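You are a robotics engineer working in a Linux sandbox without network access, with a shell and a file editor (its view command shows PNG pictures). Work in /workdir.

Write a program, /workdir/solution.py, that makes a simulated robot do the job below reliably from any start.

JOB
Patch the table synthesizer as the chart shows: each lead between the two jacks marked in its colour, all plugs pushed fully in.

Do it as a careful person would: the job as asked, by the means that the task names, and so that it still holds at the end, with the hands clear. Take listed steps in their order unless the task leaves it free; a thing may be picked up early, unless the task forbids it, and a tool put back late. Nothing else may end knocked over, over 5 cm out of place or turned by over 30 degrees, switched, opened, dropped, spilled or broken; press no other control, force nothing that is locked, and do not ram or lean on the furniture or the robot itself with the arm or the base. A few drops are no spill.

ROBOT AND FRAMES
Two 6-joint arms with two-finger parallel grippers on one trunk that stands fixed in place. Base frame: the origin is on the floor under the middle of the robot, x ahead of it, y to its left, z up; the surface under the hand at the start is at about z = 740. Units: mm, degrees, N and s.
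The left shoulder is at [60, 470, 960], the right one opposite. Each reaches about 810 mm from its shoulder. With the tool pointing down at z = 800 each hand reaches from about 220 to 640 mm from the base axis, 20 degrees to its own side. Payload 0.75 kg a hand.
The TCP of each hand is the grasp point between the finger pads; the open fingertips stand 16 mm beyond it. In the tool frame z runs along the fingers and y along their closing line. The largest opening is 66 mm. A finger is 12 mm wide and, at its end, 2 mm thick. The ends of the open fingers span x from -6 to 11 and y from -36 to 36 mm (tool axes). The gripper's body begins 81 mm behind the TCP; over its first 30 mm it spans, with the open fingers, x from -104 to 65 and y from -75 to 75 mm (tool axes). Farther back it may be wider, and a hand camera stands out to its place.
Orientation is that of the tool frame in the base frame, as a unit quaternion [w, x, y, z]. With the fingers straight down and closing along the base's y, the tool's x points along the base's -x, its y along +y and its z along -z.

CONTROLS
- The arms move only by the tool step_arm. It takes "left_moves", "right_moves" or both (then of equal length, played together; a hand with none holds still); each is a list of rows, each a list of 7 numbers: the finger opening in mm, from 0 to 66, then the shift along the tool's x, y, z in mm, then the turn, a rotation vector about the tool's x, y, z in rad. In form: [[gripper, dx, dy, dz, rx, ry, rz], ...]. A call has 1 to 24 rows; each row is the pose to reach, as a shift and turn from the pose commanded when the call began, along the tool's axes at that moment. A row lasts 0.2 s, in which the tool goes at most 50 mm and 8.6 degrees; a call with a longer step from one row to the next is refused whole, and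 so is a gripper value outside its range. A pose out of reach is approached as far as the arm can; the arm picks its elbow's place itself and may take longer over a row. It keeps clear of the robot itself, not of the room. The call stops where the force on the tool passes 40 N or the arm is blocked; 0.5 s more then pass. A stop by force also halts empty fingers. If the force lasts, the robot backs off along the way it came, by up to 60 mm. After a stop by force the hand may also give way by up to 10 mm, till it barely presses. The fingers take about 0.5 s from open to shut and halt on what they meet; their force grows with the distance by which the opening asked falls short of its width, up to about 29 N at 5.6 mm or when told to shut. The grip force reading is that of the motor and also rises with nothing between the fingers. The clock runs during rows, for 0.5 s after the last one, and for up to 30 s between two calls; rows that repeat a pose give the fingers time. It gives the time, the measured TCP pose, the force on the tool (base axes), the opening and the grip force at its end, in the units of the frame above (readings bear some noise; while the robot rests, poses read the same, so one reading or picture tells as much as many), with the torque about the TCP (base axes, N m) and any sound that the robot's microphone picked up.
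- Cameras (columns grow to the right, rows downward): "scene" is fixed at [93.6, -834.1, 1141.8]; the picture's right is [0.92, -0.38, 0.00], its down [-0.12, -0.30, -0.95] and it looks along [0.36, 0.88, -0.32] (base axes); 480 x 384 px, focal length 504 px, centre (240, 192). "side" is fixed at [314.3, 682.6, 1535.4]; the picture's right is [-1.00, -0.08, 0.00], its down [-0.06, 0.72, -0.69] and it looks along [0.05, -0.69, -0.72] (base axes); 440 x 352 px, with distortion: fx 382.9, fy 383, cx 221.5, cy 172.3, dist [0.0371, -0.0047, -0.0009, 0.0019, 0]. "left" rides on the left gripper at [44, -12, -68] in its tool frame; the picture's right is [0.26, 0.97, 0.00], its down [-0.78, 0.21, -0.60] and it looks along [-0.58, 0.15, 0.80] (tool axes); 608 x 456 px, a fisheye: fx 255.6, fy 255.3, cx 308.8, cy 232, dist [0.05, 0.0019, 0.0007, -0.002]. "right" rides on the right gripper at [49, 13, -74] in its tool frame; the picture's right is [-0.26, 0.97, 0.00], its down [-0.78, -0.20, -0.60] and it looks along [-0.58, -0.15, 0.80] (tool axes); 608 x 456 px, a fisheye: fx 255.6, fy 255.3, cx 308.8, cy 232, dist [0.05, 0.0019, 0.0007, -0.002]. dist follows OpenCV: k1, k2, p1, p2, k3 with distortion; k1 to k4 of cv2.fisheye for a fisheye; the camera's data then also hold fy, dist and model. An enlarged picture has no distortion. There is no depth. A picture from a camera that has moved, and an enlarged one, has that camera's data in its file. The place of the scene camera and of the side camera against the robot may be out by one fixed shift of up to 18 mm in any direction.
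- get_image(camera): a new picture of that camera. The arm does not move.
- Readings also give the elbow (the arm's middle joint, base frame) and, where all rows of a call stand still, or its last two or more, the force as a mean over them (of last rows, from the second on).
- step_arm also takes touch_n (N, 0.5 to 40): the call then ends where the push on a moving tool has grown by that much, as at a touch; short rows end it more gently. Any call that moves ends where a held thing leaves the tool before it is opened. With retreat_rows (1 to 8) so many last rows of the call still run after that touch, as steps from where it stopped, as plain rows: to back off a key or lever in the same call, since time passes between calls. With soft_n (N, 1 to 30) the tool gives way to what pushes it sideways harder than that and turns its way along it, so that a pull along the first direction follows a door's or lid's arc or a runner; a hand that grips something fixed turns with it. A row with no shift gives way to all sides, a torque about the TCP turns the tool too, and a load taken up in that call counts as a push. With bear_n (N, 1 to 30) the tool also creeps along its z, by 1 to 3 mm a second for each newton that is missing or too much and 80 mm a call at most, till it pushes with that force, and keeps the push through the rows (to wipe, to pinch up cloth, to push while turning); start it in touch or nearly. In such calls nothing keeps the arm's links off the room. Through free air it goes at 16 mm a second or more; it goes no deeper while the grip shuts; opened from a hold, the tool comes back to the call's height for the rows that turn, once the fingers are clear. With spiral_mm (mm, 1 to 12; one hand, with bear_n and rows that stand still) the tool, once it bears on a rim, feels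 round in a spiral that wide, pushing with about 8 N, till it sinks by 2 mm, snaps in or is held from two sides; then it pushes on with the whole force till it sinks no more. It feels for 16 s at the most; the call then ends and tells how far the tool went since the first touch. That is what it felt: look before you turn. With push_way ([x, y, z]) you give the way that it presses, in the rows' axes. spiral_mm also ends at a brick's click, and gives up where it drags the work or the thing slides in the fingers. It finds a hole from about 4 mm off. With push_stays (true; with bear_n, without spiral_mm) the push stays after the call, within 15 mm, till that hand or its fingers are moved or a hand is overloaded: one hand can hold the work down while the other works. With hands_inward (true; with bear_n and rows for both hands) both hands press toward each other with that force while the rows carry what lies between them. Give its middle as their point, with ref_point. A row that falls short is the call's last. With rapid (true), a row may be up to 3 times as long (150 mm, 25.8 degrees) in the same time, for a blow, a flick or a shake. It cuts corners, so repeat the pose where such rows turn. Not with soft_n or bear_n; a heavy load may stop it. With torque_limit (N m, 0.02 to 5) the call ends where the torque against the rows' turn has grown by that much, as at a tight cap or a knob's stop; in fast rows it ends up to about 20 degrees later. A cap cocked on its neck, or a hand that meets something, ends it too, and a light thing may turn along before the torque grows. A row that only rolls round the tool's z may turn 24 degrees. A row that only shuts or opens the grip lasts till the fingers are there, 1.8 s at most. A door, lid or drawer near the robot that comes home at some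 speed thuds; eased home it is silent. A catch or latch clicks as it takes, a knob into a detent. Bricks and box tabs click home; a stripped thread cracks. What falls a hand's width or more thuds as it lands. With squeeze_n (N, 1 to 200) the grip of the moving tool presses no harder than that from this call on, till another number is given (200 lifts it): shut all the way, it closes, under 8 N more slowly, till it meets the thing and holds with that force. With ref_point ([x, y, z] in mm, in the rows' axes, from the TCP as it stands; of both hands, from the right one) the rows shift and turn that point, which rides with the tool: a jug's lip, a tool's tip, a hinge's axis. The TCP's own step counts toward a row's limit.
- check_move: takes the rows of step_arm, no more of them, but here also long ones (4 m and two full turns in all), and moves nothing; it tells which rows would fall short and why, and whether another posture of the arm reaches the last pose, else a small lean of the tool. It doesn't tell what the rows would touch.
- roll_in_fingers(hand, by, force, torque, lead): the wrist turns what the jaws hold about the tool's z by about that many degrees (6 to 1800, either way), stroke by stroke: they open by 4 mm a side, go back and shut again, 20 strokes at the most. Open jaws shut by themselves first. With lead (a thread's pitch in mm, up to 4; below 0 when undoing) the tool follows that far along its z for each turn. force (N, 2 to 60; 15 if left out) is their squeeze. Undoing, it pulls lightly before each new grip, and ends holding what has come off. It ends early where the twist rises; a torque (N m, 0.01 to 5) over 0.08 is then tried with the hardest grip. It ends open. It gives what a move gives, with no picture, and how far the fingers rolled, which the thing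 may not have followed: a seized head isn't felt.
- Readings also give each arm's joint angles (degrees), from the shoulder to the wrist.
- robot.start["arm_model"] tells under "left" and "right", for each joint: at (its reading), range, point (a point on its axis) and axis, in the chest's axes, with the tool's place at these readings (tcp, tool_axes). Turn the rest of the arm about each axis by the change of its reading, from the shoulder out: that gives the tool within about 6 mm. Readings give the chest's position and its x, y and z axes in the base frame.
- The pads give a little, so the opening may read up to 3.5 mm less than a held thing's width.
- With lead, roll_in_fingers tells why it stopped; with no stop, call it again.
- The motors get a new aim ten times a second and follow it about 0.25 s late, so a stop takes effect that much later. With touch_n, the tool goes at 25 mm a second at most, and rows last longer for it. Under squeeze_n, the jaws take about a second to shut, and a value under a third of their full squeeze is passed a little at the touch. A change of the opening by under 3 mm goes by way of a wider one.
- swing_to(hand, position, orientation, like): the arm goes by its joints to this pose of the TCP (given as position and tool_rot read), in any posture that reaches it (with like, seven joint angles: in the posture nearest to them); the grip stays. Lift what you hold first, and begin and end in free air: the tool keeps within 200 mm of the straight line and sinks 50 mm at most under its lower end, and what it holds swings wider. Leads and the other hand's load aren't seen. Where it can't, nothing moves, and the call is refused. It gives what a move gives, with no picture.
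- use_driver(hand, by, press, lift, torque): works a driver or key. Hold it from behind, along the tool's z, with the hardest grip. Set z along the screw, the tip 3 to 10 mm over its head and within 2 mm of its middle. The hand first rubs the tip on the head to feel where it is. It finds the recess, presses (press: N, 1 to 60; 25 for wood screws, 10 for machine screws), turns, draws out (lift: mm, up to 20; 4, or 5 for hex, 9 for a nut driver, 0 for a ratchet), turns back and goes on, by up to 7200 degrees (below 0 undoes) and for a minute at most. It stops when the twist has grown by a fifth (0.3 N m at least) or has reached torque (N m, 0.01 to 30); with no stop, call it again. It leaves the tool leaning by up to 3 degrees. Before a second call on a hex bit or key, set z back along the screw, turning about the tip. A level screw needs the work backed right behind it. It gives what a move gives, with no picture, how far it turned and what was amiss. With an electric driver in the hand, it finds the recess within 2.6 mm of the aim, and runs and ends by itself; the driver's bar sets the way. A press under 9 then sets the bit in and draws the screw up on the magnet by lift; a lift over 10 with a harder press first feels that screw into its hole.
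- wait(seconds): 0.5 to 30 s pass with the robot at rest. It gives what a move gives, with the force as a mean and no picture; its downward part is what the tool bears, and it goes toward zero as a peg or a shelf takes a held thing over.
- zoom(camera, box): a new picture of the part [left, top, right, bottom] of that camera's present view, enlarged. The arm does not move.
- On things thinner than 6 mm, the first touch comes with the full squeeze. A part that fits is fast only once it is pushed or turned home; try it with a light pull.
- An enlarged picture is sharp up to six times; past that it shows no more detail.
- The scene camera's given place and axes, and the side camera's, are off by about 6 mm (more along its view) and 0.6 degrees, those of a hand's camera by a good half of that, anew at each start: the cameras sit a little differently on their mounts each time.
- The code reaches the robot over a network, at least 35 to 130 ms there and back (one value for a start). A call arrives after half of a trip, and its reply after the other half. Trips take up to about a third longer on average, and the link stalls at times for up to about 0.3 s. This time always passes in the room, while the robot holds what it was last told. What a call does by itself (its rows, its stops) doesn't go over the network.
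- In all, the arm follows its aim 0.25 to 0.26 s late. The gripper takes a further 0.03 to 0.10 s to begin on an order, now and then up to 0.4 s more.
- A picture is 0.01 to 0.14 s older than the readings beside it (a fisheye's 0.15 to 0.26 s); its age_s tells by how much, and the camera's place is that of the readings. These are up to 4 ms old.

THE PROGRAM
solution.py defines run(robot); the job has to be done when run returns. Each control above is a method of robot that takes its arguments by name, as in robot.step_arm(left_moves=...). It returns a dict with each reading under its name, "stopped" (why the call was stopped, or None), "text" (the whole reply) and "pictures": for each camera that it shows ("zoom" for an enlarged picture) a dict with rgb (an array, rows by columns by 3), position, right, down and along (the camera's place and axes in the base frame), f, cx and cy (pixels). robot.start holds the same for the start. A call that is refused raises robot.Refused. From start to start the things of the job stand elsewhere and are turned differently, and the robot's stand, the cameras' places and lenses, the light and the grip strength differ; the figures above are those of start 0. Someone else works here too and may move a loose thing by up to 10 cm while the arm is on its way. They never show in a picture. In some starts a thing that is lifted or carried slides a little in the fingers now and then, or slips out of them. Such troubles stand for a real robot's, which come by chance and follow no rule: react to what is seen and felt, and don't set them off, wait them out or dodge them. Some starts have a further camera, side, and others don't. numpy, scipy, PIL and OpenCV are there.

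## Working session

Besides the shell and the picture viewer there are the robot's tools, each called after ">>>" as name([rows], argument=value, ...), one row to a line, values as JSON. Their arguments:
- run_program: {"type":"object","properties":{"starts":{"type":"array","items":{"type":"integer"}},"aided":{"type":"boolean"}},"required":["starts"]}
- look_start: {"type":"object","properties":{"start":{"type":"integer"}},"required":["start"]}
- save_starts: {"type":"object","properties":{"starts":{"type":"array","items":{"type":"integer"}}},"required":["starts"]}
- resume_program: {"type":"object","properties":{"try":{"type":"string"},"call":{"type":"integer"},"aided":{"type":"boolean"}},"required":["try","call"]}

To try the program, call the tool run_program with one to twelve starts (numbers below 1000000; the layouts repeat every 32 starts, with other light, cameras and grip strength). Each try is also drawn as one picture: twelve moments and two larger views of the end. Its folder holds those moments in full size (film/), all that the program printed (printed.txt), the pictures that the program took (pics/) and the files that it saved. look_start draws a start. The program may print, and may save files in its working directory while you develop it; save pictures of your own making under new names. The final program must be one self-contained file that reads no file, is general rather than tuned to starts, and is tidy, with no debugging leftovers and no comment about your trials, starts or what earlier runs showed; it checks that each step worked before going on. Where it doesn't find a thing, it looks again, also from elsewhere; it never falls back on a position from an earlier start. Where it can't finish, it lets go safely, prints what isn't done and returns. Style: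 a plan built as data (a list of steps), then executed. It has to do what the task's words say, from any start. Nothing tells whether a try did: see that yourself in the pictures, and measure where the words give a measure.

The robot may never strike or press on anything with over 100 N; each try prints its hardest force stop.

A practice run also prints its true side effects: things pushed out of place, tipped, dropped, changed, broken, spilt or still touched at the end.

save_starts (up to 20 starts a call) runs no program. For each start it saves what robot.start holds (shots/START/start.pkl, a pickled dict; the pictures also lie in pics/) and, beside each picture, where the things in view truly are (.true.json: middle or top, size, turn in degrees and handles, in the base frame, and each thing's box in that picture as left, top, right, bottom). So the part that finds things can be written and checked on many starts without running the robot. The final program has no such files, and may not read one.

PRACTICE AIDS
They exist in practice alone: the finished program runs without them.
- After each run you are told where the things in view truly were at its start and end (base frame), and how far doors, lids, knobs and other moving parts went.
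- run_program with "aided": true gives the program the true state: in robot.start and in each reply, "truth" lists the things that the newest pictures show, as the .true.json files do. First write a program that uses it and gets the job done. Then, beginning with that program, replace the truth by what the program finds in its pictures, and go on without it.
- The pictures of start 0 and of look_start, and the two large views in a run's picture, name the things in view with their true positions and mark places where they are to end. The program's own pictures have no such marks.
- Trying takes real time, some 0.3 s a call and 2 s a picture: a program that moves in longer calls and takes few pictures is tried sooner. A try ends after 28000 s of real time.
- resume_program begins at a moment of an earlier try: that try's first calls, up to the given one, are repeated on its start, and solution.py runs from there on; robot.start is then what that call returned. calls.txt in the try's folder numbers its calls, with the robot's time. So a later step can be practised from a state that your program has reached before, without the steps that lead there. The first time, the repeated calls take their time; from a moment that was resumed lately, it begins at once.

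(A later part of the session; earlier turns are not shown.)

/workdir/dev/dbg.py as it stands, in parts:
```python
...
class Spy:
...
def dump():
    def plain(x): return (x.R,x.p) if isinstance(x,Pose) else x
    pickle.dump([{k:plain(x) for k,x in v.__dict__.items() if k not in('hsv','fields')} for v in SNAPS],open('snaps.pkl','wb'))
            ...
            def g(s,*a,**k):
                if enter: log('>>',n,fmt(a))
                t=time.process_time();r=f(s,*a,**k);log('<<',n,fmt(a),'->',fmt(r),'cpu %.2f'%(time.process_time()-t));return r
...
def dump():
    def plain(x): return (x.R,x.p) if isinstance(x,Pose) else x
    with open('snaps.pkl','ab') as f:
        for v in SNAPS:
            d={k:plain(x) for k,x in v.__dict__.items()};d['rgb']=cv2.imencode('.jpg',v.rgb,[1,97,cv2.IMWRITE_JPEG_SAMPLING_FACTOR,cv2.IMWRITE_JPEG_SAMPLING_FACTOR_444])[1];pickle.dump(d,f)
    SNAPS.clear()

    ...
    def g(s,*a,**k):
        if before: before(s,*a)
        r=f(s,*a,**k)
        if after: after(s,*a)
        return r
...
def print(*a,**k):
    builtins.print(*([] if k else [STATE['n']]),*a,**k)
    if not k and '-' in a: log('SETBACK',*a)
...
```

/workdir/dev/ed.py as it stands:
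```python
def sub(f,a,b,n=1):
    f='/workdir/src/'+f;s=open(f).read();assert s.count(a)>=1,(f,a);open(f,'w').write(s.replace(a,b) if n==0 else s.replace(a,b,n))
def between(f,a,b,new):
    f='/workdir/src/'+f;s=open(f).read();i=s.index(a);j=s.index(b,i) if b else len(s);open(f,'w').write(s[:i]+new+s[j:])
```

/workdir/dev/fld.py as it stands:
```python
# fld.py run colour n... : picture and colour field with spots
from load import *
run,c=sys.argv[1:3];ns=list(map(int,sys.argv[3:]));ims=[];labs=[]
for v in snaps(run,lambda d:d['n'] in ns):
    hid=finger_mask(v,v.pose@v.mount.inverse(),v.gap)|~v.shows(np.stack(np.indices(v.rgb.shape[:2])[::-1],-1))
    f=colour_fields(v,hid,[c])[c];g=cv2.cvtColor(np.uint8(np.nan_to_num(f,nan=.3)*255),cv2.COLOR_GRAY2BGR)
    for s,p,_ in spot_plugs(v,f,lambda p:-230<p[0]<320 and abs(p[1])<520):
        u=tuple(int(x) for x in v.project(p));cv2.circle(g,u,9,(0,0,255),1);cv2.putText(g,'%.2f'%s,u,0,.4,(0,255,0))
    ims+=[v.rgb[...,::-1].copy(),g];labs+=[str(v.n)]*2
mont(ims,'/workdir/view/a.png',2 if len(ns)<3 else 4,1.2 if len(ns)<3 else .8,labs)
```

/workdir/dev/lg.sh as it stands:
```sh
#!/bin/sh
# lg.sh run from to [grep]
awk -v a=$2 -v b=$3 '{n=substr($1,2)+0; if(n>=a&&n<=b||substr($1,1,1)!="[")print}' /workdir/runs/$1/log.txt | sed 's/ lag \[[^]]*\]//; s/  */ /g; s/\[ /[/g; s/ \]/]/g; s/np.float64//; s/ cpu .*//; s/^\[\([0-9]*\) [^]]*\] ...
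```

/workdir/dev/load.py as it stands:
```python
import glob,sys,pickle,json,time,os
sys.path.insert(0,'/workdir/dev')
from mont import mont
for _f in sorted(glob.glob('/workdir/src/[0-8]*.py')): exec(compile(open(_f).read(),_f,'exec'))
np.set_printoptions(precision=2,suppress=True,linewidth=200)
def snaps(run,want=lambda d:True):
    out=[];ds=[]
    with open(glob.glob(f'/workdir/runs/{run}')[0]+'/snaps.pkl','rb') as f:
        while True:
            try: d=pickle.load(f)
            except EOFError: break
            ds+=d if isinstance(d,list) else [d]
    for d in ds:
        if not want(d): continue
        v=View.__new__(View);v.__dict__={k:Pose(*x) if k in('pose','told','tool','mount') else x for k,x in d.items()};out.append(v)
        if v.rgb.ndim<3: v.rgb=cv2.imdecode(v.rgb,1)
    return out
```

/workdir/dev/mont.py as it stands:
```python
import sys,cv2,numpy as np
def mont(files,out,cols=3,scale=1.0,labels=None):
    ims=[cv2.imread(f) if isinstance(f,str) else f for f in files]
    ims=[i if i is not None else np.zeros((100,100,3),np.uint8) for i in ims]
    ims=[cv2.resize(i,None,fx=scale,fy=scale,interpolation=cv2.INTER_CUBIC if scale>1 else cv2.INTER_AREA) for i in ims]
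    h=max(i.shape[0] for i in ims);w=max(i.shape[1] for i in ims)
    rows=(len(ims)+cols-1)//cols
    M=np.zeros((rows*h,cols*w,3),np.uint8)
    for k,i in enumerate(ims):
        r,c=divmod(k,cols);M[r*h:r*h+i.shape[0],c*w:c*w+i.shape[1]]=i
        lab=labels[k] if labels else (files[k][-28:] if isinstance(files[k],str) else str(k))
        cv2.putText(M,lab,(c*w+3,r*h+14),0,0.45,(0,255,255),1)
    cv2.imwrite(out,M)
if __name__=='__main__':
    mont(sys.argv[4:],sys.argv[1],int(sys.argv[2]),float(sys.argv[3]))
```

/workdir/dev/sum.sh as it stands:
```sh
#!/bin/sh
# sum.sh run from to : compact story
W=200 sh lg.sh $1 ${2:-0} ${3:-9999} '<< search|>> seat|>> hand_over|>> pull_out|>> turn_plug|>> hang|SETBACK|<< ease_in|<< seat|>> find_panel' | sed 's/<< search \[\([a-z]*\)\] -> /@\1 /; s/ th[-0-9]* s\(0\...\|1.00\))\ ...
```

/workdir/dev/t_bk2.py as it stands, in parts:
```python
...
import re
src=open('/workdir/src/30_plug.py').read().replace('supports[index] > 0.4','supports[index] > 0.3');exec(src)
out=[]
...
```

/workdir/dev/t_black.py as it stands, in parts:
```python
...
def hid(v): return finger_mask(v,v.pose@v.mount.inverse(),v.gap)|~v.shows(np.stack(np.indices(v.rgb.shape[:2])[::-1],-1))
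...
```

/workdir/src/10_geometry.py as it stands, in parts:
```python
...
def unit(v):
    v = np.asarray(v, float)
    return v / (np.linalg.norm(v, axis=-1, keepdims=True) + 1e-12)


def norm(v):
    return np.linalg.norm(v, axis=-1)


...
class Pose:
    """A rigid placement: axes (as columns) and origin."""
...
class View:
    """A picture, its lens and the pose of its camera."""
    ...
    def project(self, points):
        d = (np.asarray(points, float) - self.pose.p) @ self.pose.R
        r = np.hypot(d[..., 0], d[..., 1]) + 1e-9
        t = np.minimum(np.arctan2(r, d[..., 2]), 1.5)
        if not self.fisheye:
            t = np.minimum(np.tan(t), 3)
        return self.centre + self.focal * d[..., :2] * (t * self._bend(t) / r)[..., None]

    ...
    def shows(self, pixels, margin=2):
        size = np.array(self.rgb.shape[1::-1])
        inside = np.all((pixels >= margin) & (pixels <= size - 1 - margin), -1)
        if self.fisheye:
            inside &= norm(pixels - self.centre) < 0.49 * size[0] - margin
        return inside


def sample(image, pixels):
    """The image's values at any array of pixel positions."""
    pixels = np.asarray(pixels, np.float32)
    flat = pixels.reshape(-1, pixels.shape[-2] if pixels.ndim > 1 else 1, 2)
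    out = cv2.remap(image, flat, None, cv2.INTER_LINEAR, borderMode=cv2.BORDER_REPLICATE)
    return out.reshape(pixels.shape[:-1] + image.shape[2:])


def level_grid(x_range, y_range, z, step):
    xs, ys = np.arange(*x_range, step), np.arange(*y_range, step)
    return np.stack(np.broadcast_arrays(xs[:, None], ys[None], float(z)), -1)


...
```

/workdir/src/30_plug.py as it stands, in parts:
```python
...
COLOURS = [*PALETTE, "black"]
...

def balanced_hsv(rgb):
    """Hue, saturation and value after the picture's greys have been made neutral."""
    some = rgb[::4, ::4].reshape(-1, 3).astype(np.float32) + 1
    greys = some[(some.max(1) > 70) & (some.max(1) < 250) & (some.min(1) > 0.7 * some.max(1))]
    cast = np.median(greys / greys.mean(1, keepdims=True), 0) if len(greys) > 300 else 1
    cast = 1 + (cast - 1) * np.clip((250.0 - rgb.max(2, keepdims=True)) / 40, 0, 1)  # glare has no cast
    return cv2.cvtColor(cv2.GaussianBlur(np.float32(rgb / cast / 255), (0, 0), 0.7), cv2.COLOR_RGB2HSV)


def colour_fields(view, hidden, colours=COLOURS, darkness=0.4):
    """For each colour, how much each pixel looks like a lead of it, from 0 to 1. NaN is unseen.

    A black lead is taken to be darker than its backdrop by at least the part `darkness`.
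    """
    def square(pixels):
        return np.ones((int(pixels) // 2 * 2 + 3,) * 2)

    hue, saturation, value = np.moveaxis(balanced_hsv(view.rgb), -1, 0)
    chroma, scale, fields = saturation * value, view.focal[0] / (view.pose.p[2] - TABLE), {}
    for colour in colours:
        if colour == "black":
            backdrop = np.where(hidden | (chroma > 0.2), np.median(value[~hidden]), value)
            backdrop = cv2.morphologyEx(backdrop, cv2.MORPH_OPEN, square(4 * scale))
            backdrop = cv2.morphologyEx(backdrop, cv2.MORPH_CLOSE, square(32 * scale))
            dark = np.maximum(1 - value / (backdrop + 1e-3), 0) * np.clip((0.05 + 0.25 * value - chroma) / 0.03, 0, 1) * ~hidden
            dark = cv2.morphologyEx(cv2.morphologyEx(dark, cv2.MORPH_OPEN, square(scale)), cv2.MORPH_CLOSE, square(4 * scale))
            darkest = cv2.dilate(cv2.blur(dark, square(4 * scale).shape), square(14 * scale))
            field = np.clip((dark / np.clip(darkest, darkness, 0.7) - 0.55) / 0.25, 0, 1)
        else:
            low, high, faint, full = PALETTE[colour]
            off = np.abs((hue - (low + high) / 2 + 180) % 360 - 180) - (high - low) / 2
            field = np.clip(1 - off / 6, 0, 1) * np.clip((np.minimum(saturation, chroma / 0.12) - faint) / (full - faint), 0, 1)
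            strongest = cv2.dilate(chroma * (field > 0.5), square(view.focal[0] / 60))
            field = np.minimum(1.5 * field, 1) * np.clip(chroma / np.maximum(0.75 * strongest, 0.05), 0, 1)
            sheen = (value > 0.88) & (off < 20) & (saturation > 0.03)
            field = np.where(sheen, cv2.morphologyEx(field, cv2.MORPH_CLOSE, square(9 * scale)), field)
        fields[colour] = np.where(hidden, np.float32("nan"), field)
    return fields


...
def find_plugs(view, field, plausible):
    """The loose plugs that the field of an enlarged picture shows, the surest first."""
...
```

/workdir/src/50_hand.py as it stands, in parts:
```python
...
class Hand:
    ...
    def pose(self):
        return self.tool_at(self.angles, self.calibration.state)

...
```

```bash
cd /workdir/dev; cat > t_cast.py <<'EOF'
from load import *
rows=[]
for f in glob.glob('../shots/*/start.pkl'):
    S=pickle.load(open(f,'rb'));n=int(f.split('/')[2])
    for h in('left','right'):
        v=View(S['pictures'][h]);pts=level_grid((300,680),(-330,330),740,6);px=v.project(pts).reshape(-1,2)
        px=px[v.shows(px)&(px[:,1]<215)];g=np.float32(sample(v.rgb,px))+1;g=g[(g.max(1)>60)];cl=(g.max(1)>250).mean();g=g[g.max(1)<250]
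        c=np.median(g/g.mean(1,keepdims=True),0);rows.append((n,h,c,np.median(g.mean(1)),cl,v.rgb))
pickle.dump(rows,open('/tmp/cast.pkl','wb'))
r=np.array([x[2].min()/x[2].max() for x in rows]);print(len(r),np.quantile(r,[0,.02,.05,.1,.25,.5]))
print('warm',np.quantile([x[2][0]/x[2][2] for x in rows],[0,.02,.1,.5,.9,.98,1]),'tint',np.quantile([x[2][1] for x in rows],[0,.02,.1,.5,.9,.98,1]),'val',np.quantile([x[3] for x in rows],[0,.02,.1,.5,.9,.98,1]))
sel=sorted(rows,key=lambda x:-x[2][0]/x[2][2])[:8]+sorted(rows,key=lambda x:x[2][0]/x[2][2])[:4]+sorted(rows,key=lambda x:x[3])[:4]+sorted(rows,key=lambda x:-x[3])[:4]+sorted(rows,key=lambda x:-x[4])[:4]
mont([x[5][:260,:,::-1].copy() for x in sel],'/workdir/view/a.png',4,.7,['%d%s %s %d'%(x[0],x[1][0],x[2],x[3]) for x in sel])
EOF
python3 t_cast.py
```

```text
192 [0.78 0.84 0.86 0.89 0.92 0.95]
warm [0.8  0.88 0.94 1.03 1.11 1.18 1.29] tint [0.98 0.99 0.99 1.   1.01 1.02 1.04] val [111.   133.27 144.13 164.17 181.3  193.63 200.67]
```

View /workdir/view/a.png

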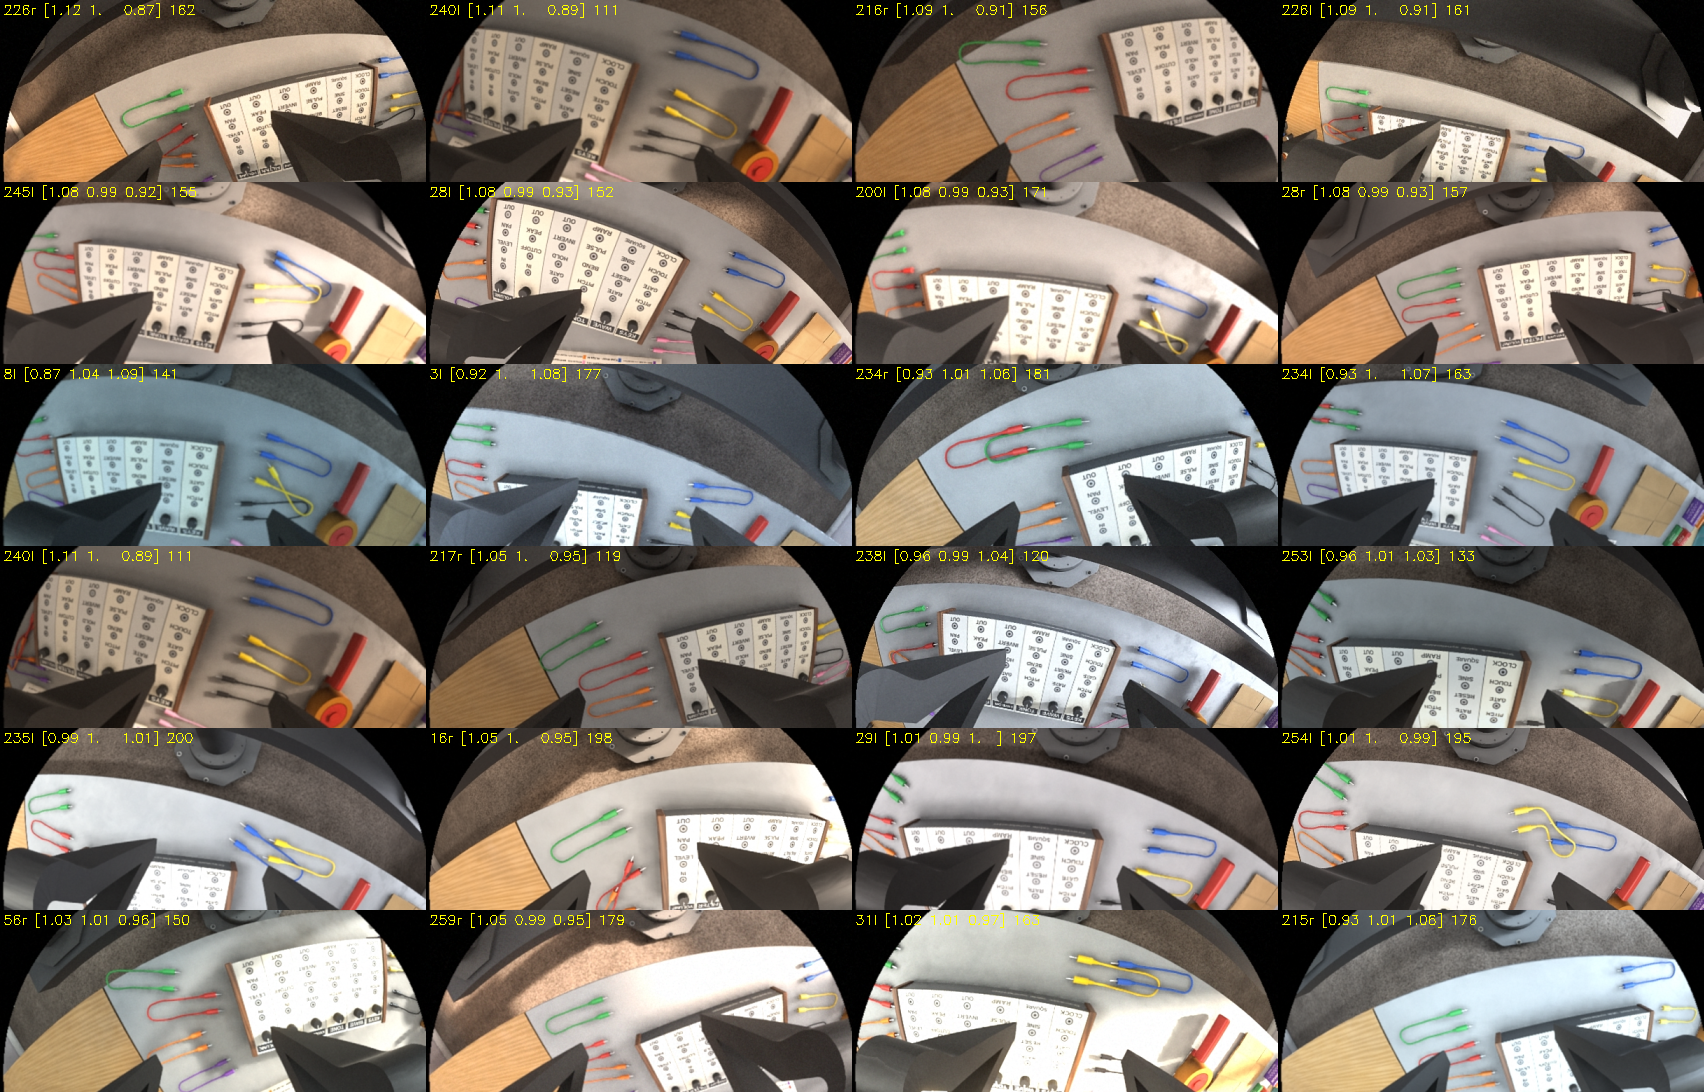

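```bash
cd /workdir/dev; cat > t_cast2.py <<'EOF'
from load import *
from t_black import hid
rows=[]
for run in sorted(glob.glob('../runs/01[568]_*')+glob.glob('../runs/02*')):
    run=run.split('/')[-1];best=None
    for v in snaps(run,lambda d:d['by'] in('survey','close_up','plugs_near') or '015' in run and d['by']=='experiment' and not d['fisheye']):
        g=np.float32(v.rgb[::6,::6]).reshape(-1,3)+1;g=g[g.max(1)>70];cl=(g.max(1)>250).mean();g=g[g.max(1)<250]
        if len(g)<100: continue
        c=np.median(g/g.mean(1,keepdims=True),0);rows.append((run,v.n,c,np.median(g.mean(1)),cl,v.tag))
pickle.dump(rows,open('/tmp/cast2.pkl','wb'))
r=np.array([x[2][0]/x[2][2] for x in rows]);print(len(r),np.quantile(r,[0,.01,.1,.5,.9,.99,1]))
top={}
for x in sorted(rows,key=lambda x:-x[2][0]/x[2][2]): top.setdefault(x[0],x)
sel=list(top.values())[:7];top={}
for x in sorted(rows,key=lambda x:-x[4]): top.setdefault(x[0],x)
sel+=list(top.values())[:4]
ims=[snaps(x[0],lambda d:d['n']==x[1])[0] for x in sel]+snaps('022_start107',lambda d:d['n'] in(3,17,240,253))
mont([v.rgb[...,::-1].copy() for v in ims],'/workdir/view/a.png',5,.55,['%s %d %s'%(x[0],x[1],x[2]) for x in sel]+['']*4)
EOF
python3 t_cast2.py
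```

```text
2028 [0.81 0.87 0.96 1.04 1.16 1.59 1.86]
```

View /workdir/view/a.png

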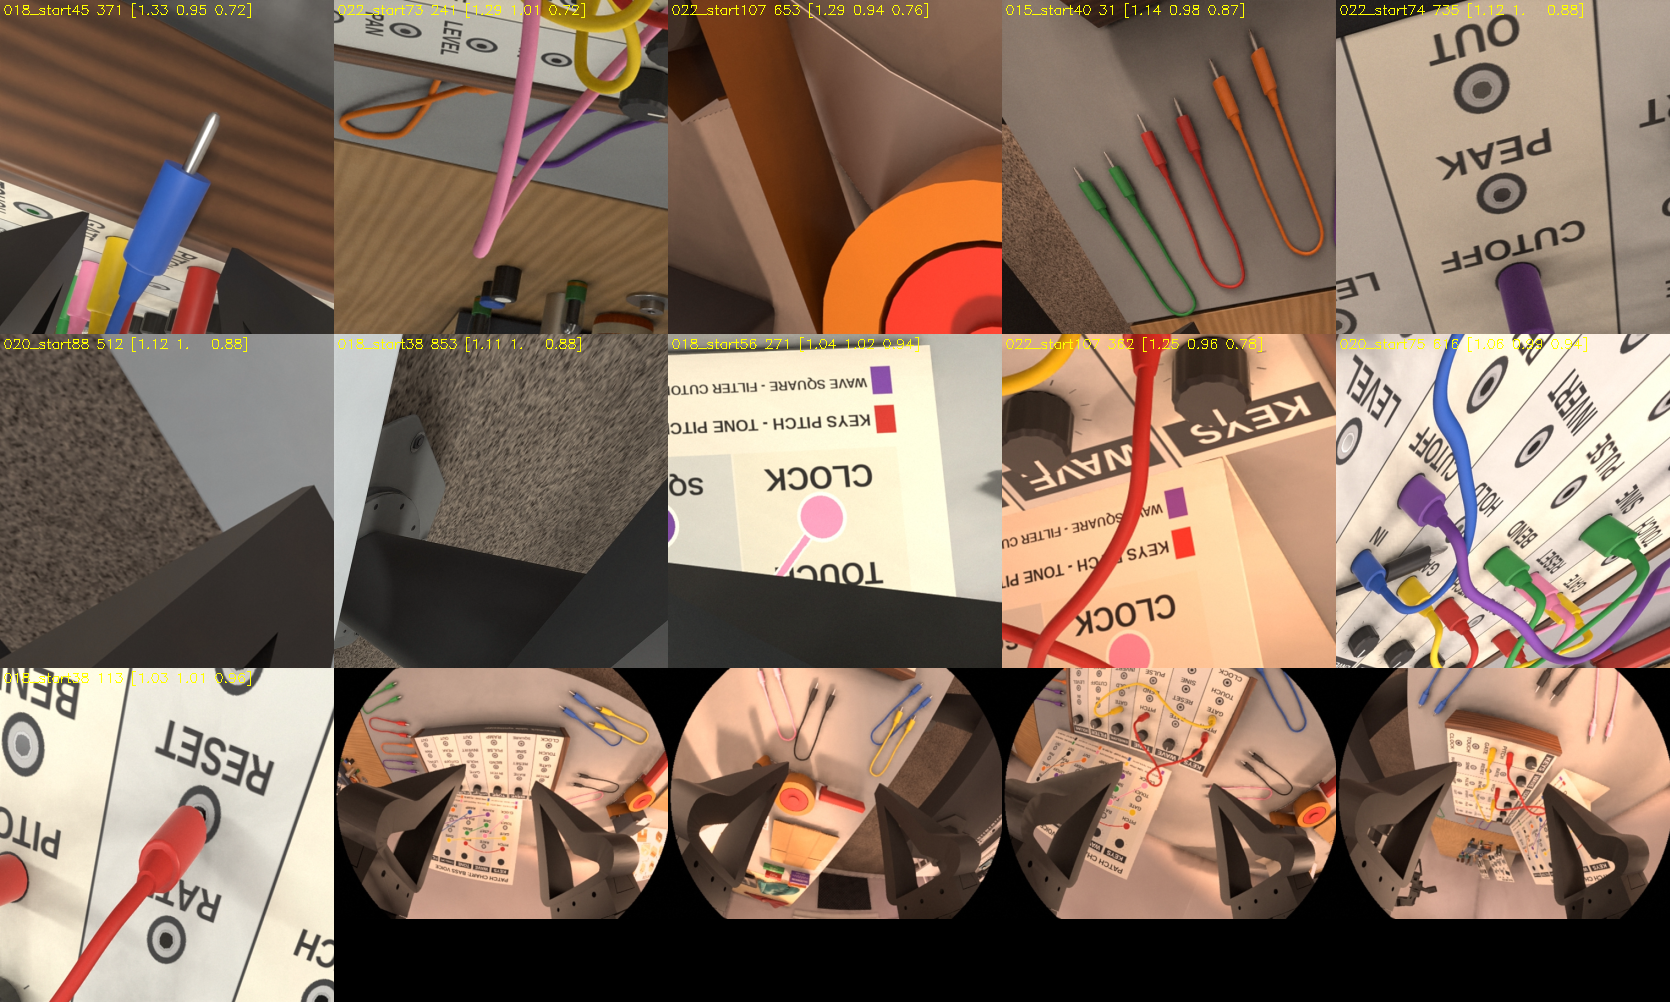

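```bash
cd /workdir/dev; cp ../src/30_plug.py /tmp/old_plug.py; cat > /tmp/e.py <<'EOF'
from ed import *
between('30_plug.py','def balanced_hsv','def colour_fields','''def balanced_hsv(rgb):
    """Hue, saturation and value after the picture's greys have been made neutral."""
    some = rgb[::4, ::4].reshape(-1, 3).astype(np.float32)
    some = np.r_[some[(some.max(1) > 70) & (some.max(1) < 250)], np.ones((100, 3), np.float32)]
    greyness = some.min(1) / some.max(1)
    greys = some[greyness > min(np.quantile(greyness, 0.9) - 0.2, 0.7)]
    cast = np.median(greys / greys.mean(1, keepdims=True), 0)
    neutral = cv2.GaussianBlur(rgb / cast / 255, (0, 0), 0.7)
    glare = np.clip((np.float32(rgb) - 235) / 15, 0, 1)  # an overexposed channel is brighter than it reads
    neutral += glare * (neutral.max(2, keepdims=True) - neutral)
    _, saturation, value = cv2.split(cv2.cvtColor(neutral, cv2.COLOR_RGB2HSV))
    return cv2.cvtColor(neutral * (1 + glare * np.maximum(cast - 1, 0)), cv2.COLOR_RGB2HSV)[..., 0], saturation, value


''')
sub('30_plug.py','np.moveaxis(balanced_hsv(view.rgb), -1, 0)','balanced_hsv(view.rgb)')
sub('30_plug.py','sheen = (value > 0.88)','sheen = (view.rgb.max(2) > 224)')
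EOF
PYTHONPATH=. python3 /tmp/e.py; cat > t_col.py <<'EOF'
# detection under synthetic casts, old and new
from load import *
from t_black import hid
import re
from multiprocessing import Pool
OLD=dict(globals());exec(open('/tmp/old_plug.py').read(),OLD)
if not os.path.exists('/tmp/colset.pkl'):
    out=[];rng=np.random.default_rng(0)
    for run in sorted(glob.glob('../runs/018_*')+glob.glob('../runs/02*')):
        log=open(run+'/log.txt').read();run=run.split('/')[-1];T={}
        for m in re.finditer(r'^\[(\d+) .*<< close_up \[.*, (\w+)\] -> \[\[Plug\(\[(.*?)\] \[(.*?)\] th\S+ s([\d.]+)',log,re.M):
            if float(m[5])>.6: T[int(m[1])]=(m[2],np.array(m[3].split(),float),np.array(m[4].split(),float),float(m[5]))
        keep=set(rng.permutation(list(T))[:9])|set([n for n in T if T[n][0]=='pink'][1:3])
        for v in snaps(run,lambda d:d['n'] in keep): out.append((run,{k:(x.R,x.p) if isinstance(x,Pose) else x for k,x in v.__dict__.items()},T[v.n]))
    pickle.dump(out,open('/tmp/colset.pkl','wb'))
D=pickle.load(open('/tmp/colset.pkl','rb'))
CASTS=dict(asis=None,warm=((1.25,.97,.78),1),warmbright=((1.25,.97,.78),1.4),cool=((.82,1.02,1.16),1),coolbright=((.82,1.02,1.16),1.4),bright=((1,1,1),1.6),dark=((1,1,1),.55))
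def recast(rgb,c):
    if c is None: return rgb
    g=np.float32(rgb[::4,::4]).reshape(-1,3)+1;g=g[(g.max(1)>70)&(g.max(1)<250)&(g.min(1)>.6*g.max(1))];c0=np.median(g/g.mean(1,keepdims=True),0)
    return np.uint8(np.clip(rgb/c0*c[0]*min(c[1],205/np.median(g.mean(1))),0,255))
def one(i):
    run,d,(c,m,a,s)=D[i];v=View.__new__(View);v.__dict__={k:Pose(*x) if k in('pose','told','tool','mount') else x for k,x in d.items()};rgb=v.rgb;h=hid(v);r=[]
    for k,cs in CASTS.items():
        v.rgb=recast(rgb,cs)
        for G in ((OLD,globals()) if len(sys.argv)>1 else (globals(),)):
            P=[p for p in find_plugs(v,G['colour_fields'](v,h,[c])[c],lambda p:norm(np.cross(p-m,unit(p-v.pose.p)))<30) if norm(np.cross(p.middle-m,unit(m-v.pose.p)))<3 and p.axis@a>.9]
            r.append(P[0].support if P else 0)
    return r
if __name__=='__main__':
    R=np.array(Pool(2).map(one,range(len(D)))).reshape(len(D),len(CASTS),-1);pickle.dump(R,open('/tmp/colres.pkl','wb'))
    print(' '*10,*['%-15s'%k for k in CASTS])
    for c in COLOURS:
        k=[d[2][0]==c for d in D];print('%-6s %3d'%(c,sum(k)),*['%-15s'%' '.join('%d/%.0f'%((R[k,j,g]<.45).sum(),100*R[k,j,g].mean()) for g in range(R.shape[2])) for j in range(len(CASTS))])
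EOF
time python3 t_col.py both
```

```text
           asis            warm            warmbright      cool            coolbright      bright          dark           
red     29 0/89 0/89       0/90 0/89       0/91 0/90       0/89 0/89       0/89 0/89       0/89 0/89       0/89 1/86      
orange  24 0/92 0/92       0/79 0/92       0/81 0/94       0/92 0/92       0/92 0/92       0/93 0/93       0/92 5/73      
yellow  27 0/89 0/90       25/5 0/90       12/40 0/86      1/87 0/90       1/87 0/90       0/92 0/92       1/87 2/84      
green   23 0/89 0/89       9/50 0/89       9/50 0/89       0/89 0/89       0/89 0/89       0/89 0/89       0/89 0/89      
blue    22 0/88 0/88       3/68 0/88       2/72 0/88       0/88 0/88       0/84 0/88       0/88 0/88       1/84 0/88      
purple  16 0/92 0/92       16/0 0/92       16/0 0/92       0/92 0/92       0/91 0/92       0/92 0/92       0/92 2/80      
pink    53 0/90 0/91       53/0 1/90       53/0 1/89       8/79 5/84       8/77 25/48      2/87 4/84       1/89 18/60     
black   20 1/76 0/80       10/35 0/80      19/3 1/76       0/80 0/80       0/79 0/80       0/80 0/80       0/80 1/77      
real	2m6.882s
user	3m54.488s
sys	0m13.252s
```

```bash
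cd /workdir/dev; cat > /tmp/e.py <<'EOF'
from ed import *
between('30_plug.py','def balanced_hsv','def colour_fields','''def colour_cast(rgb):
    """The gains of red, green and blue that tint the picture's greys warm or cool."""
    some = rgb[::4, ::4].reshape(-1, 3)
    some = np.float32(np.r_[some[(some.max(1) > 40) & (some.max(1) < 250)], np.ones((100, 3))])
    some /= some.mean(1, keepdims=True)
    greyness = some.min(1) / some.max(1) * (np.abs(some[:, 1] - 1) < 0.08)
    return np.median(some[greyness > np.clip(np.quantile(greyness, 0.9) - 0.2, 0.5, 0.7)], 0)


def balanced_hsv(rgb):
    """Hue, saturation and value without the picture's cast. An overexposed channel is brighter than it reads."""
    cast, glare = colour_cast(rgb), np.clip((np.float32(rgb) - 240) / 12, 0, 1)
    neutral = cv2.GaussianBlur(rgb / cast / 255, (0, 0), 0.7)
    hue = cv2.cvtColor(neutral * np.maximum(cast, 1) ** glare, cv2.COLOR_RGB2HSV)[..., 0]
    palest = neutral + glare * (neutral.max(2, keepdims=True) - neutral)
    return hue, *cv2.split(cv2.cvtColor(palest, cv2.COLOR_RGB2HSV))[1:]


''')
EOF
PYTHONPATH=. python3 /tmp/e.py; python3 t_col.py; cat > t_col2.py <<'EOF'
from t_col import *
R=pickle.load(open('/tmp/colres.pkl','rb'))[...,-1];ims=[];labs=[]
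for i,j in list(zip(*np.nonzero(R<.5)))[:16]:
    run,d,(c,m,a,s)=D[i];v=View.__new__(View);v.__dict__={k:Pose(*x) if k in('pose','told','tool','mount') else x for k,x in d.items()};k=list(CASTS)[j];v.rgb=recast(v.rgb,CASTS[k])
    f=colour_fields(v,hid(v),[c])[c];ims+=[v.rgb[...,::-1].copy(),cv2.cvtColor(np.uint8(np.nan_to_num(f,nan=.3)*255),cv2.COLOR_GRAY2BGR)];labs+=['%s %d'%(run[4:],v.n),k+str(colour_cast(v.rgb))]
mont(ims,'/workdir/view/a.png',8,.36,labs)
EOF
python3 t_col2.py
```

```text
           asis            warm            warmbright      cool            coolbright      bright          dark           
red     29 0/89            0/89            0/89            0/89            0/89            0/89            0/89           
orange  24 0/92            0/92            0/94            0/92            0/92            0/93            0/92           
yellow  27 0/90            0/90            1/83            0/90            0/90            0/92            1/87           
green   23 0/89            0/89            0/89            0/89            0/89            0/89            0/89           
blue    22 0/88            0/88            0/88            0/88            0/88            0/88            0/88           
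purple  16 0/92            0/92            0/92            0/92            0/92            0/92            0/92           
pink    53 1/90            1/89            6/82            3/88            3/87            3/86            1/89           
black   20 0/80            0/80            1/76            0/80            0/80            0/80            0/80           
```

View /workdir/view/a.png

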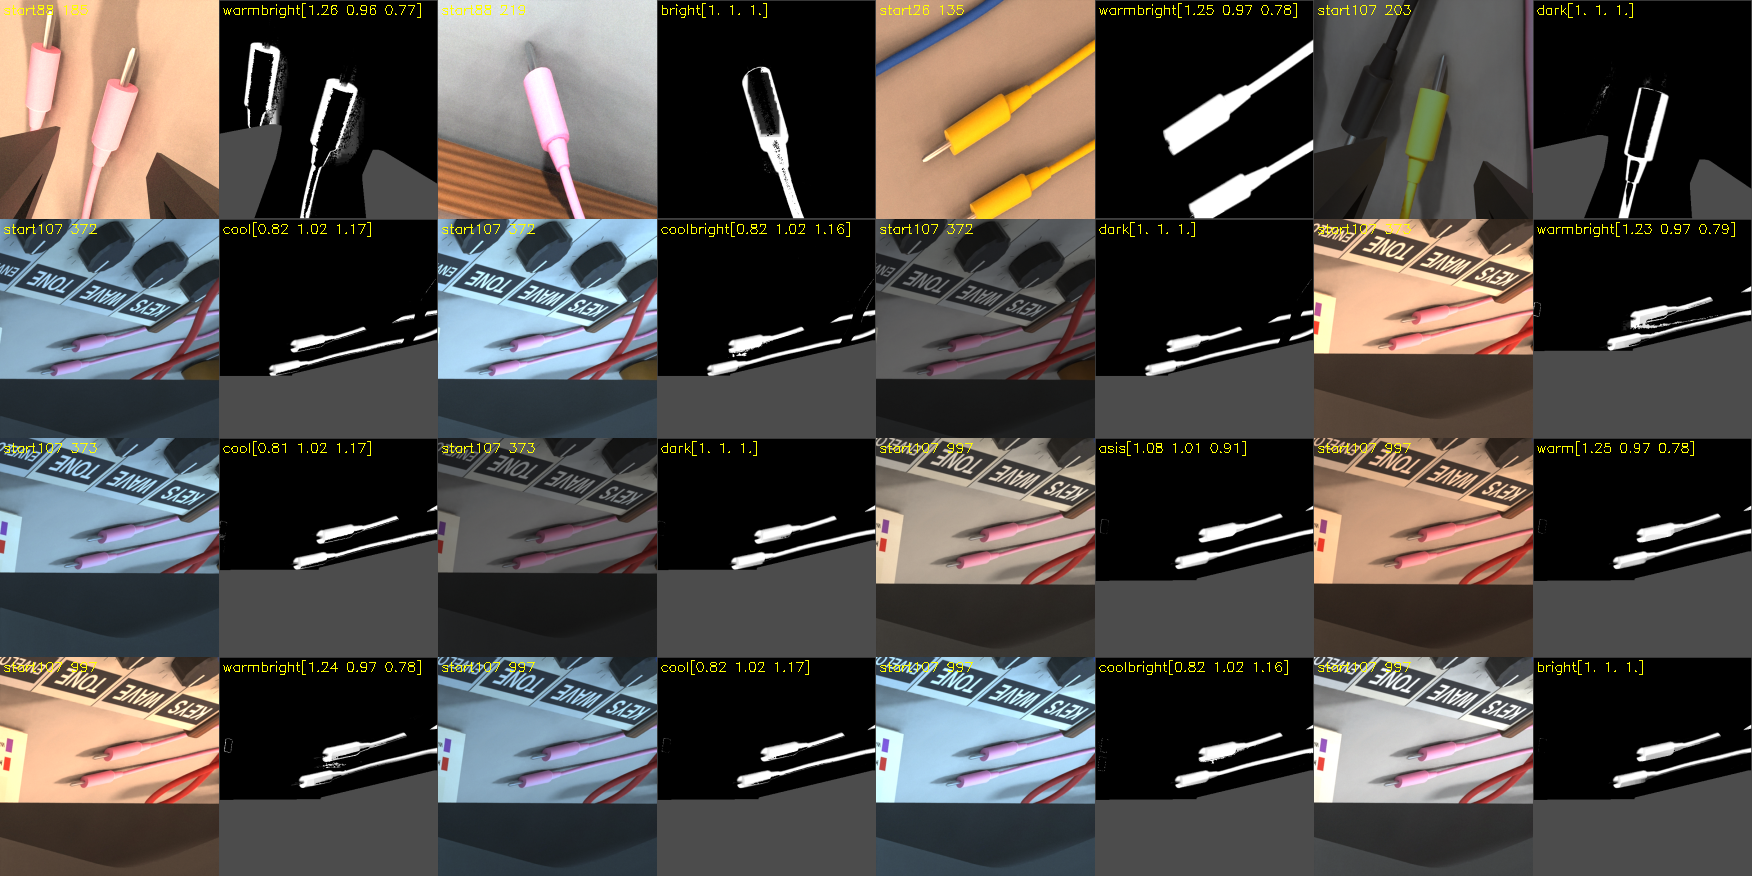

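```bash
cd /workdir/dev; cat > /tmp/e.py <<'EOF'
from ed import *
sub('30_plug.py','''    hue = cv2.cvtColor(neutral * np.maximum(cast, 1) ** glare, cv2.COLOR_RGB2HSV)[..., 0]
    palest = neutral + glare * (neutral.max(2, keepdims=True) - neutral)
    return hue, *cv2.split(cv2.cvtColor(palest, cv2.COLOR_RGB2HSV))[1:]
''','''    palest = neutral + glare * (neutral.max(2, keepdims=True) - neutral)
    reddest = np.dstack([palest[..., 0] * max(cast[0], 1.06) ** glare[..., 0], neutral[..., 1:]])
    return cv2.cvtColor(reddest, cv2.COLOR_RGB2HSV)[..., 0], *cv2.split(cv2.cvtColor(palest, cv2.COLOR_RGB2HSV))[1:]
''')
EOF
PYTHONPATH=. python3 /tmp/e.py; python3 t_col.py; python3 fld.py 022_start107 pink 19 17 262 289
```

```text
           asis            warm            warmbright      cool            coolbright      bright          dark           
red     29 0/89            0/89            0/89            0/89            0/89            0/89            0/89           
orange  24 0/92            0/92            0/94            0/92            0/92            0/93            0/92           
yellow  27 0/90            0/90            1/83            0/90            0/90            0/92            1/87           
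green   23 0/89            0/89            0/89            0/89            0/89            0/89            0/89           
blue    22 0/88            0/88            0/88            0/88            0/88            0/88            0/88           
purple  16 0/92            0/92            0/92            0/92            0/92            0/92            0/92           
pink    53 1/90            1/89            1/90            1/90            4/83            2/88            1/89           
black   20 0/80            0/80            1/76            0/80            0/80            0/80            0/80           
```

View /workdir/view/a.png

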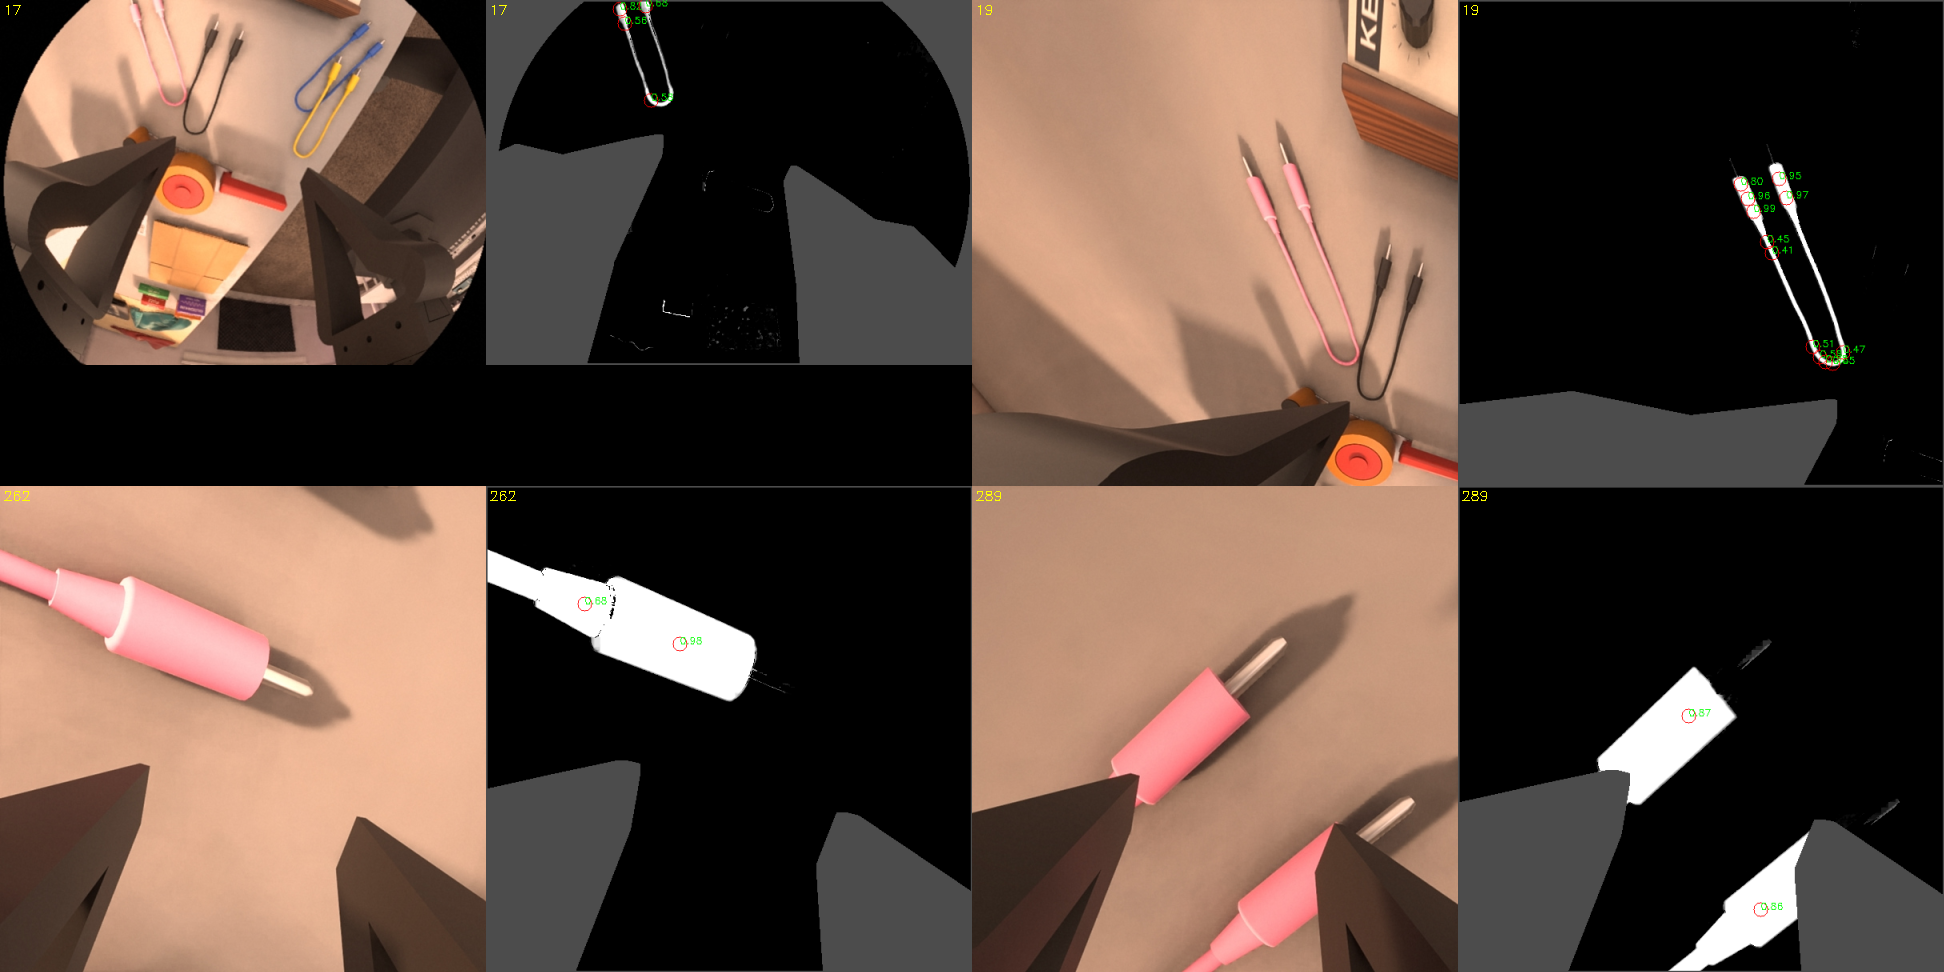

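```bash
cd /workdir/dev; sh sum.sh 022_start74; W=200 sh lg.sh 022_start74 106 114; W=220 sh lg.sh 022_start27 0 999 | grep -B9 -A9 "passed its limit"
```

```text
0 FINDPANEL 19 FINDPANEL
45 @pink [l, [142 256 -45] [-0.36 -0.87 -0.35] 0.90 turn hang 67 seat5l th41 T OK
109 @pink [l, [2. 84 24] [-0.96 0.01 -0.28] 0.42 110 SETBACK patch pink - the left hand was stopped on its way
140 @pink [l, [111 147 7.] [0.41 0.91 -0.07] 0.92 turn 155 seat3l th40 T OK
173 @green [l, [-102 -145 -49] [0.18 0.98 -0.03] 0.88 turn hang 197 seat6l th38 T OK
213 @green [l, [6.7 208 -34] [-0.38 0.54 -0.75] 0.92 222 seat9l th40 T OK
240 @red [l, [-124 -237 -47] [0.17 0.98 -0.13] 0.95 turn hang 264 seat0l th40 T OK
282 @red [l, [79 215 -33] [0.31 0.51 -0.8] 0.92 291 seat8l th43 T OK
311 @yellow [l, [-70 289 -48] [-0.1 -0.99 0.05] 0.86 turn hang 331 seat1l th40 T OK
350 @yellow [l, [171 238 -49] [0.98 0.2 -0.02] 0.91 358 SETBACK patch yellow - the fingers stand 0.0 mm apart, which is not a plug
367 @yellow [l, [174 233 -48] [0.98 0.21 -0.06] 0.89 turn 383 SETBACK patch yellow - the plug lies askew in the fingers
420 @yellow [l, [70 228 -49] [-0.93 0.36 0.] 0.87 turn 435 seat12l th40 F T OK
463 @blue [l, [-110 237 -47] [-0.12 -0.97 -0.19] 0.94 turn hang 484 seat11l th40 T OK
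502 @blue [l, [-4.2 210 -33] [-0.19 0.58 -0.79] 0.94 511 seat16l th44 T OK
529 @purple [r, [85 -224 -48] [0.09 0.99 -0.12] 0.91 turn hang 549 seat17r th38 F T OK
576 @purple [r, [21 -211 -37] [-0.53 -0.55 -0.65] 0.90 turn 593 RELAY T 607 pull15l 619 seat7l th42 T OK
638 @black [l, [14 270 -47] [-0.46 -0.87 -0.18] 0.89 turn 653 RELAY hang T 669 pull15r hang 686 seat20r th41 T OK
736 @black [r, [131 -148 0.1] [0.05 -0.99 -0.12] 0.48 turn 753 seat19r th39 T OK
771 @orange [r, [-6.2 -228 -48] [-0.01 1. -0.06] 0.93 turn hang 792 seat21r th42 T OK
809 @orange [r, [87 -213 -35] [-0.3 -0.65 -0.7] 0.93 turn 828 seat15r th37 T OK 
106 l bearings True [-0.1 -0.2 0.] [-0.01 0.02 -0.03] (0.5, 1.5) panel [461.2 117.1 795.7] -0.19
107 << close_up [l, [221.54 58.98 -49.5], pink] -> [[Plug([2. 84.2 24.7] [-0.96 0.01 -0.28] th-107 s0.42)], ,]
107 << grasp [l, Plug([2. 84.2 24.7] [-0.96 0.01 -0.28] th-107 s0.42)] -> [2.4, Pose([11. 84. 29.] z[-0.52 0.1 -0.85])]
107 << grasp [r, Plug([2. 84.2 24.7] [-0.96 0.01 -0.28] th-107 s0.42)] -> [inf, None]
108 << close_up [l, [271.82 25.32 -49.5], pink] -> [[Plug([271.9 -31.4 -42.2] [0.87 -0.2 -0.46] th118 s0.45)], ,]
108 << grasp [l, Plug([271.9 -31.4 -42.2] [0.87 -0.2 -0.46] th118 s0.45)] -> [inf, None]
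108 << grasp [r, Plug([271.9 -31.4 -42.2] [0.87 -0.2 -0.46] th118 s0.45)] -> [inf, None]
109 << close_up [l, [282.73 -33.99 -49.5], pink] -> [[], ,]
109 << search [pink] -> [l, Plug([2. 84.2 24.7] [-0.96 0.01 -0.28] th-107 s0.42)]
109 >> pick [l, Plug([2. 84.2 24.7] [-0.96 0.01 -0.28] th-107 s0.42), pink]
109 << grasp [l, Plug([2. 84.2 24.7] [-0.96 0.01 -0.28] th-107 s0.42)] -> [2.4, Pose([11. 84. 29.] z[-0.52 0.1 -0.85])]
110 TEXT left hand out of reach, approached as far as the arm can: row 10 (row 10: joint 5 at its end (1 is at the shoulder); short by 3.0 mm and 1.0 degrees)
110 l move [-3.1 96.7 142.3] err [-22.6 15. 94.5] [0.2 -1.2 0.1] F [-8.1, 5.6, -1.3] gap 31.8 0.1 strain inf {'rest': 1, 'opening': 32}
110 SETBACK patch pink - the left hand was stopped on its way
111 >> recover [pink]
112 l move [-2.5 96.2 144.4] err [0.6 -0.4 2.2] [-0.4 -0.1 -0.1] F [-8.0, 3.4, -2.1] gap 31.8 0.0 strain inf 
113 l move [-3.3 95.2 148.2] err [-0. -1.5 -1.8] [0.2 0.8 0.4] F [4.7, -2.9, 0.3] gap 31.8 0.2 strain 0.0 
113 << recover [pink] -> None
113 >> plug_in [pink]
113 >> search [pink]
114 l move [21.2 82.1 174.4] err [-0.1 0.6 -6.8] [0.3 0.7 -0.1] F [-4.6, 3.0, -2.6] gap 65.8 0.0 strain 0.0 {'rest': 1, 'opening': 66}
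509 >> pick [l, Plug([61.1 253.8 -47.3] [0.24 -0.95 -0.18] th126 s0.87), black]
509 << grasp [l, Plug([61.1 253.8 -47.3] [0.24 -0.95 -0.18] th126 s0.87)] -> [2.7, Pose([60. 259. -38.] z[0.04 -0.13 -0.99])]
510 l move [56.3 258.6 -21.5] err [-3. -0.7 -4.4] [-0.1 0.5 -0.3] F [1.4, -0.6, 1.6] gap 32.0 0.0 strain 0.0 {'rest': 1, 'opening': 32}
511 << close_up [l, [61.12 253.82 -47.32], black] -> [[Plug([61.6 253.8 -47.7] [0.2 -0.94 -0.28] th145 s0.55), Plug([37.9 246. -32.8] [0.19 -0.94 -0.3] th148 s0.41)], ,]
511 << sight [l, Plug([61.1 253.8 -47.3] [0.24 -0.95 -0.18] th126 s0.87), black] -> Plug([59.8 255.4 -54.5] [0.23 -0.97 -0.12] th119 s0.41)
511 << grasp [l, Plug([59.8 255.4 -54.5] [0.23 -0.97 -0.12] th119 s0.41)] -> [13.2, Pose([58. 261. -44.] z[0.04 -0.13 -0.99])]
512 l move [55.4 259.3 -41.1] err [-3.2 0. -4.6] [0.1 1. 0.1] F [-7.4, 3.1, 2.1] gap 21.0 0.0 strain 0.0 {'opening': 21, 'pace': 12}
513 l move [60.3 256.6 -50.] err [0.8 -0.3 4.3] [0.1 0. -0.1] F [-11.8, 8.2, 10.9] gap 22.2 3.4 strain 0.0 {'pace': 8, 'push': array([0., 0., 0.])}
514 l move [60.4 256.7 -50.1] err [0.9 -0.1 4.2] [-0.1 -0.3 -0.2] F [-1.6, 1.2, 17.2] gap 22.1 2.9 strain 0.0 {'pace': 8, 'push': array([-0.78, 0.25, -2.])}
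515 TEXT stops so far: 1, the hardest at 40 N | stopped in row 1 (left hand): the force on the tool passed its limit at 40 N (the readings are from after the stop); the commanded pose is now the measured one
515 l move [57.7 255. -50.] err [0. 0. 0.] [0. 0. 0.] F [-2.8, 0.8, 2.6] gap 10.6 26.1 strain 0.0 {'opening': 0, 'squeeze_n': 200}
516 l move [57.9 258. -14.] err [0.6 1.6 1.1] [0.2 -0. -0.] F [0.9, -0.9, -1.5] gap 10.6 26.3 strain 0.0 {'pace': 20}
516 << pick [l, Plug([61.1 253.8 -47.3] [0.24 -0.95 -0.18] th126 s0.87), black] -> 74.9
516 >> turn_plug [l, None]
516 << ledge [l, None] -> [[32. 180. 3.], -90]
518 l move [32.5 190.9 111.5] err [0.3 -2.2 8.5] [0.2 -0.7 0.1] F [8.0, -4.7, 0.4] gap 10.6 26.2 strain 0.0 {'rest': 1, 'pace': 32}
519 l bearings True [0. -0.1 0.1] [-0.01 0. -0.] (0.5, 1.5) panel [478.2 -84.2 795.1] -8.08
520 l move [32.9 191.6 40.5] err [0.9 -1.5 2.5] [0.2 -0.2 -0.1] F [1.8, -0.6, 1.0] gap 10.6 25.5 strain 0.0 {'pace': 32}
521 l move [33.3 191.5 11.4] err [1.3 -0.5 -3.6] [-0. -0. 0.1] F [2.4, -1.5, 2.0] gap 11.3 6.1 strain 0.0 {'squeeze_n': 4, 'rest': 1}
```

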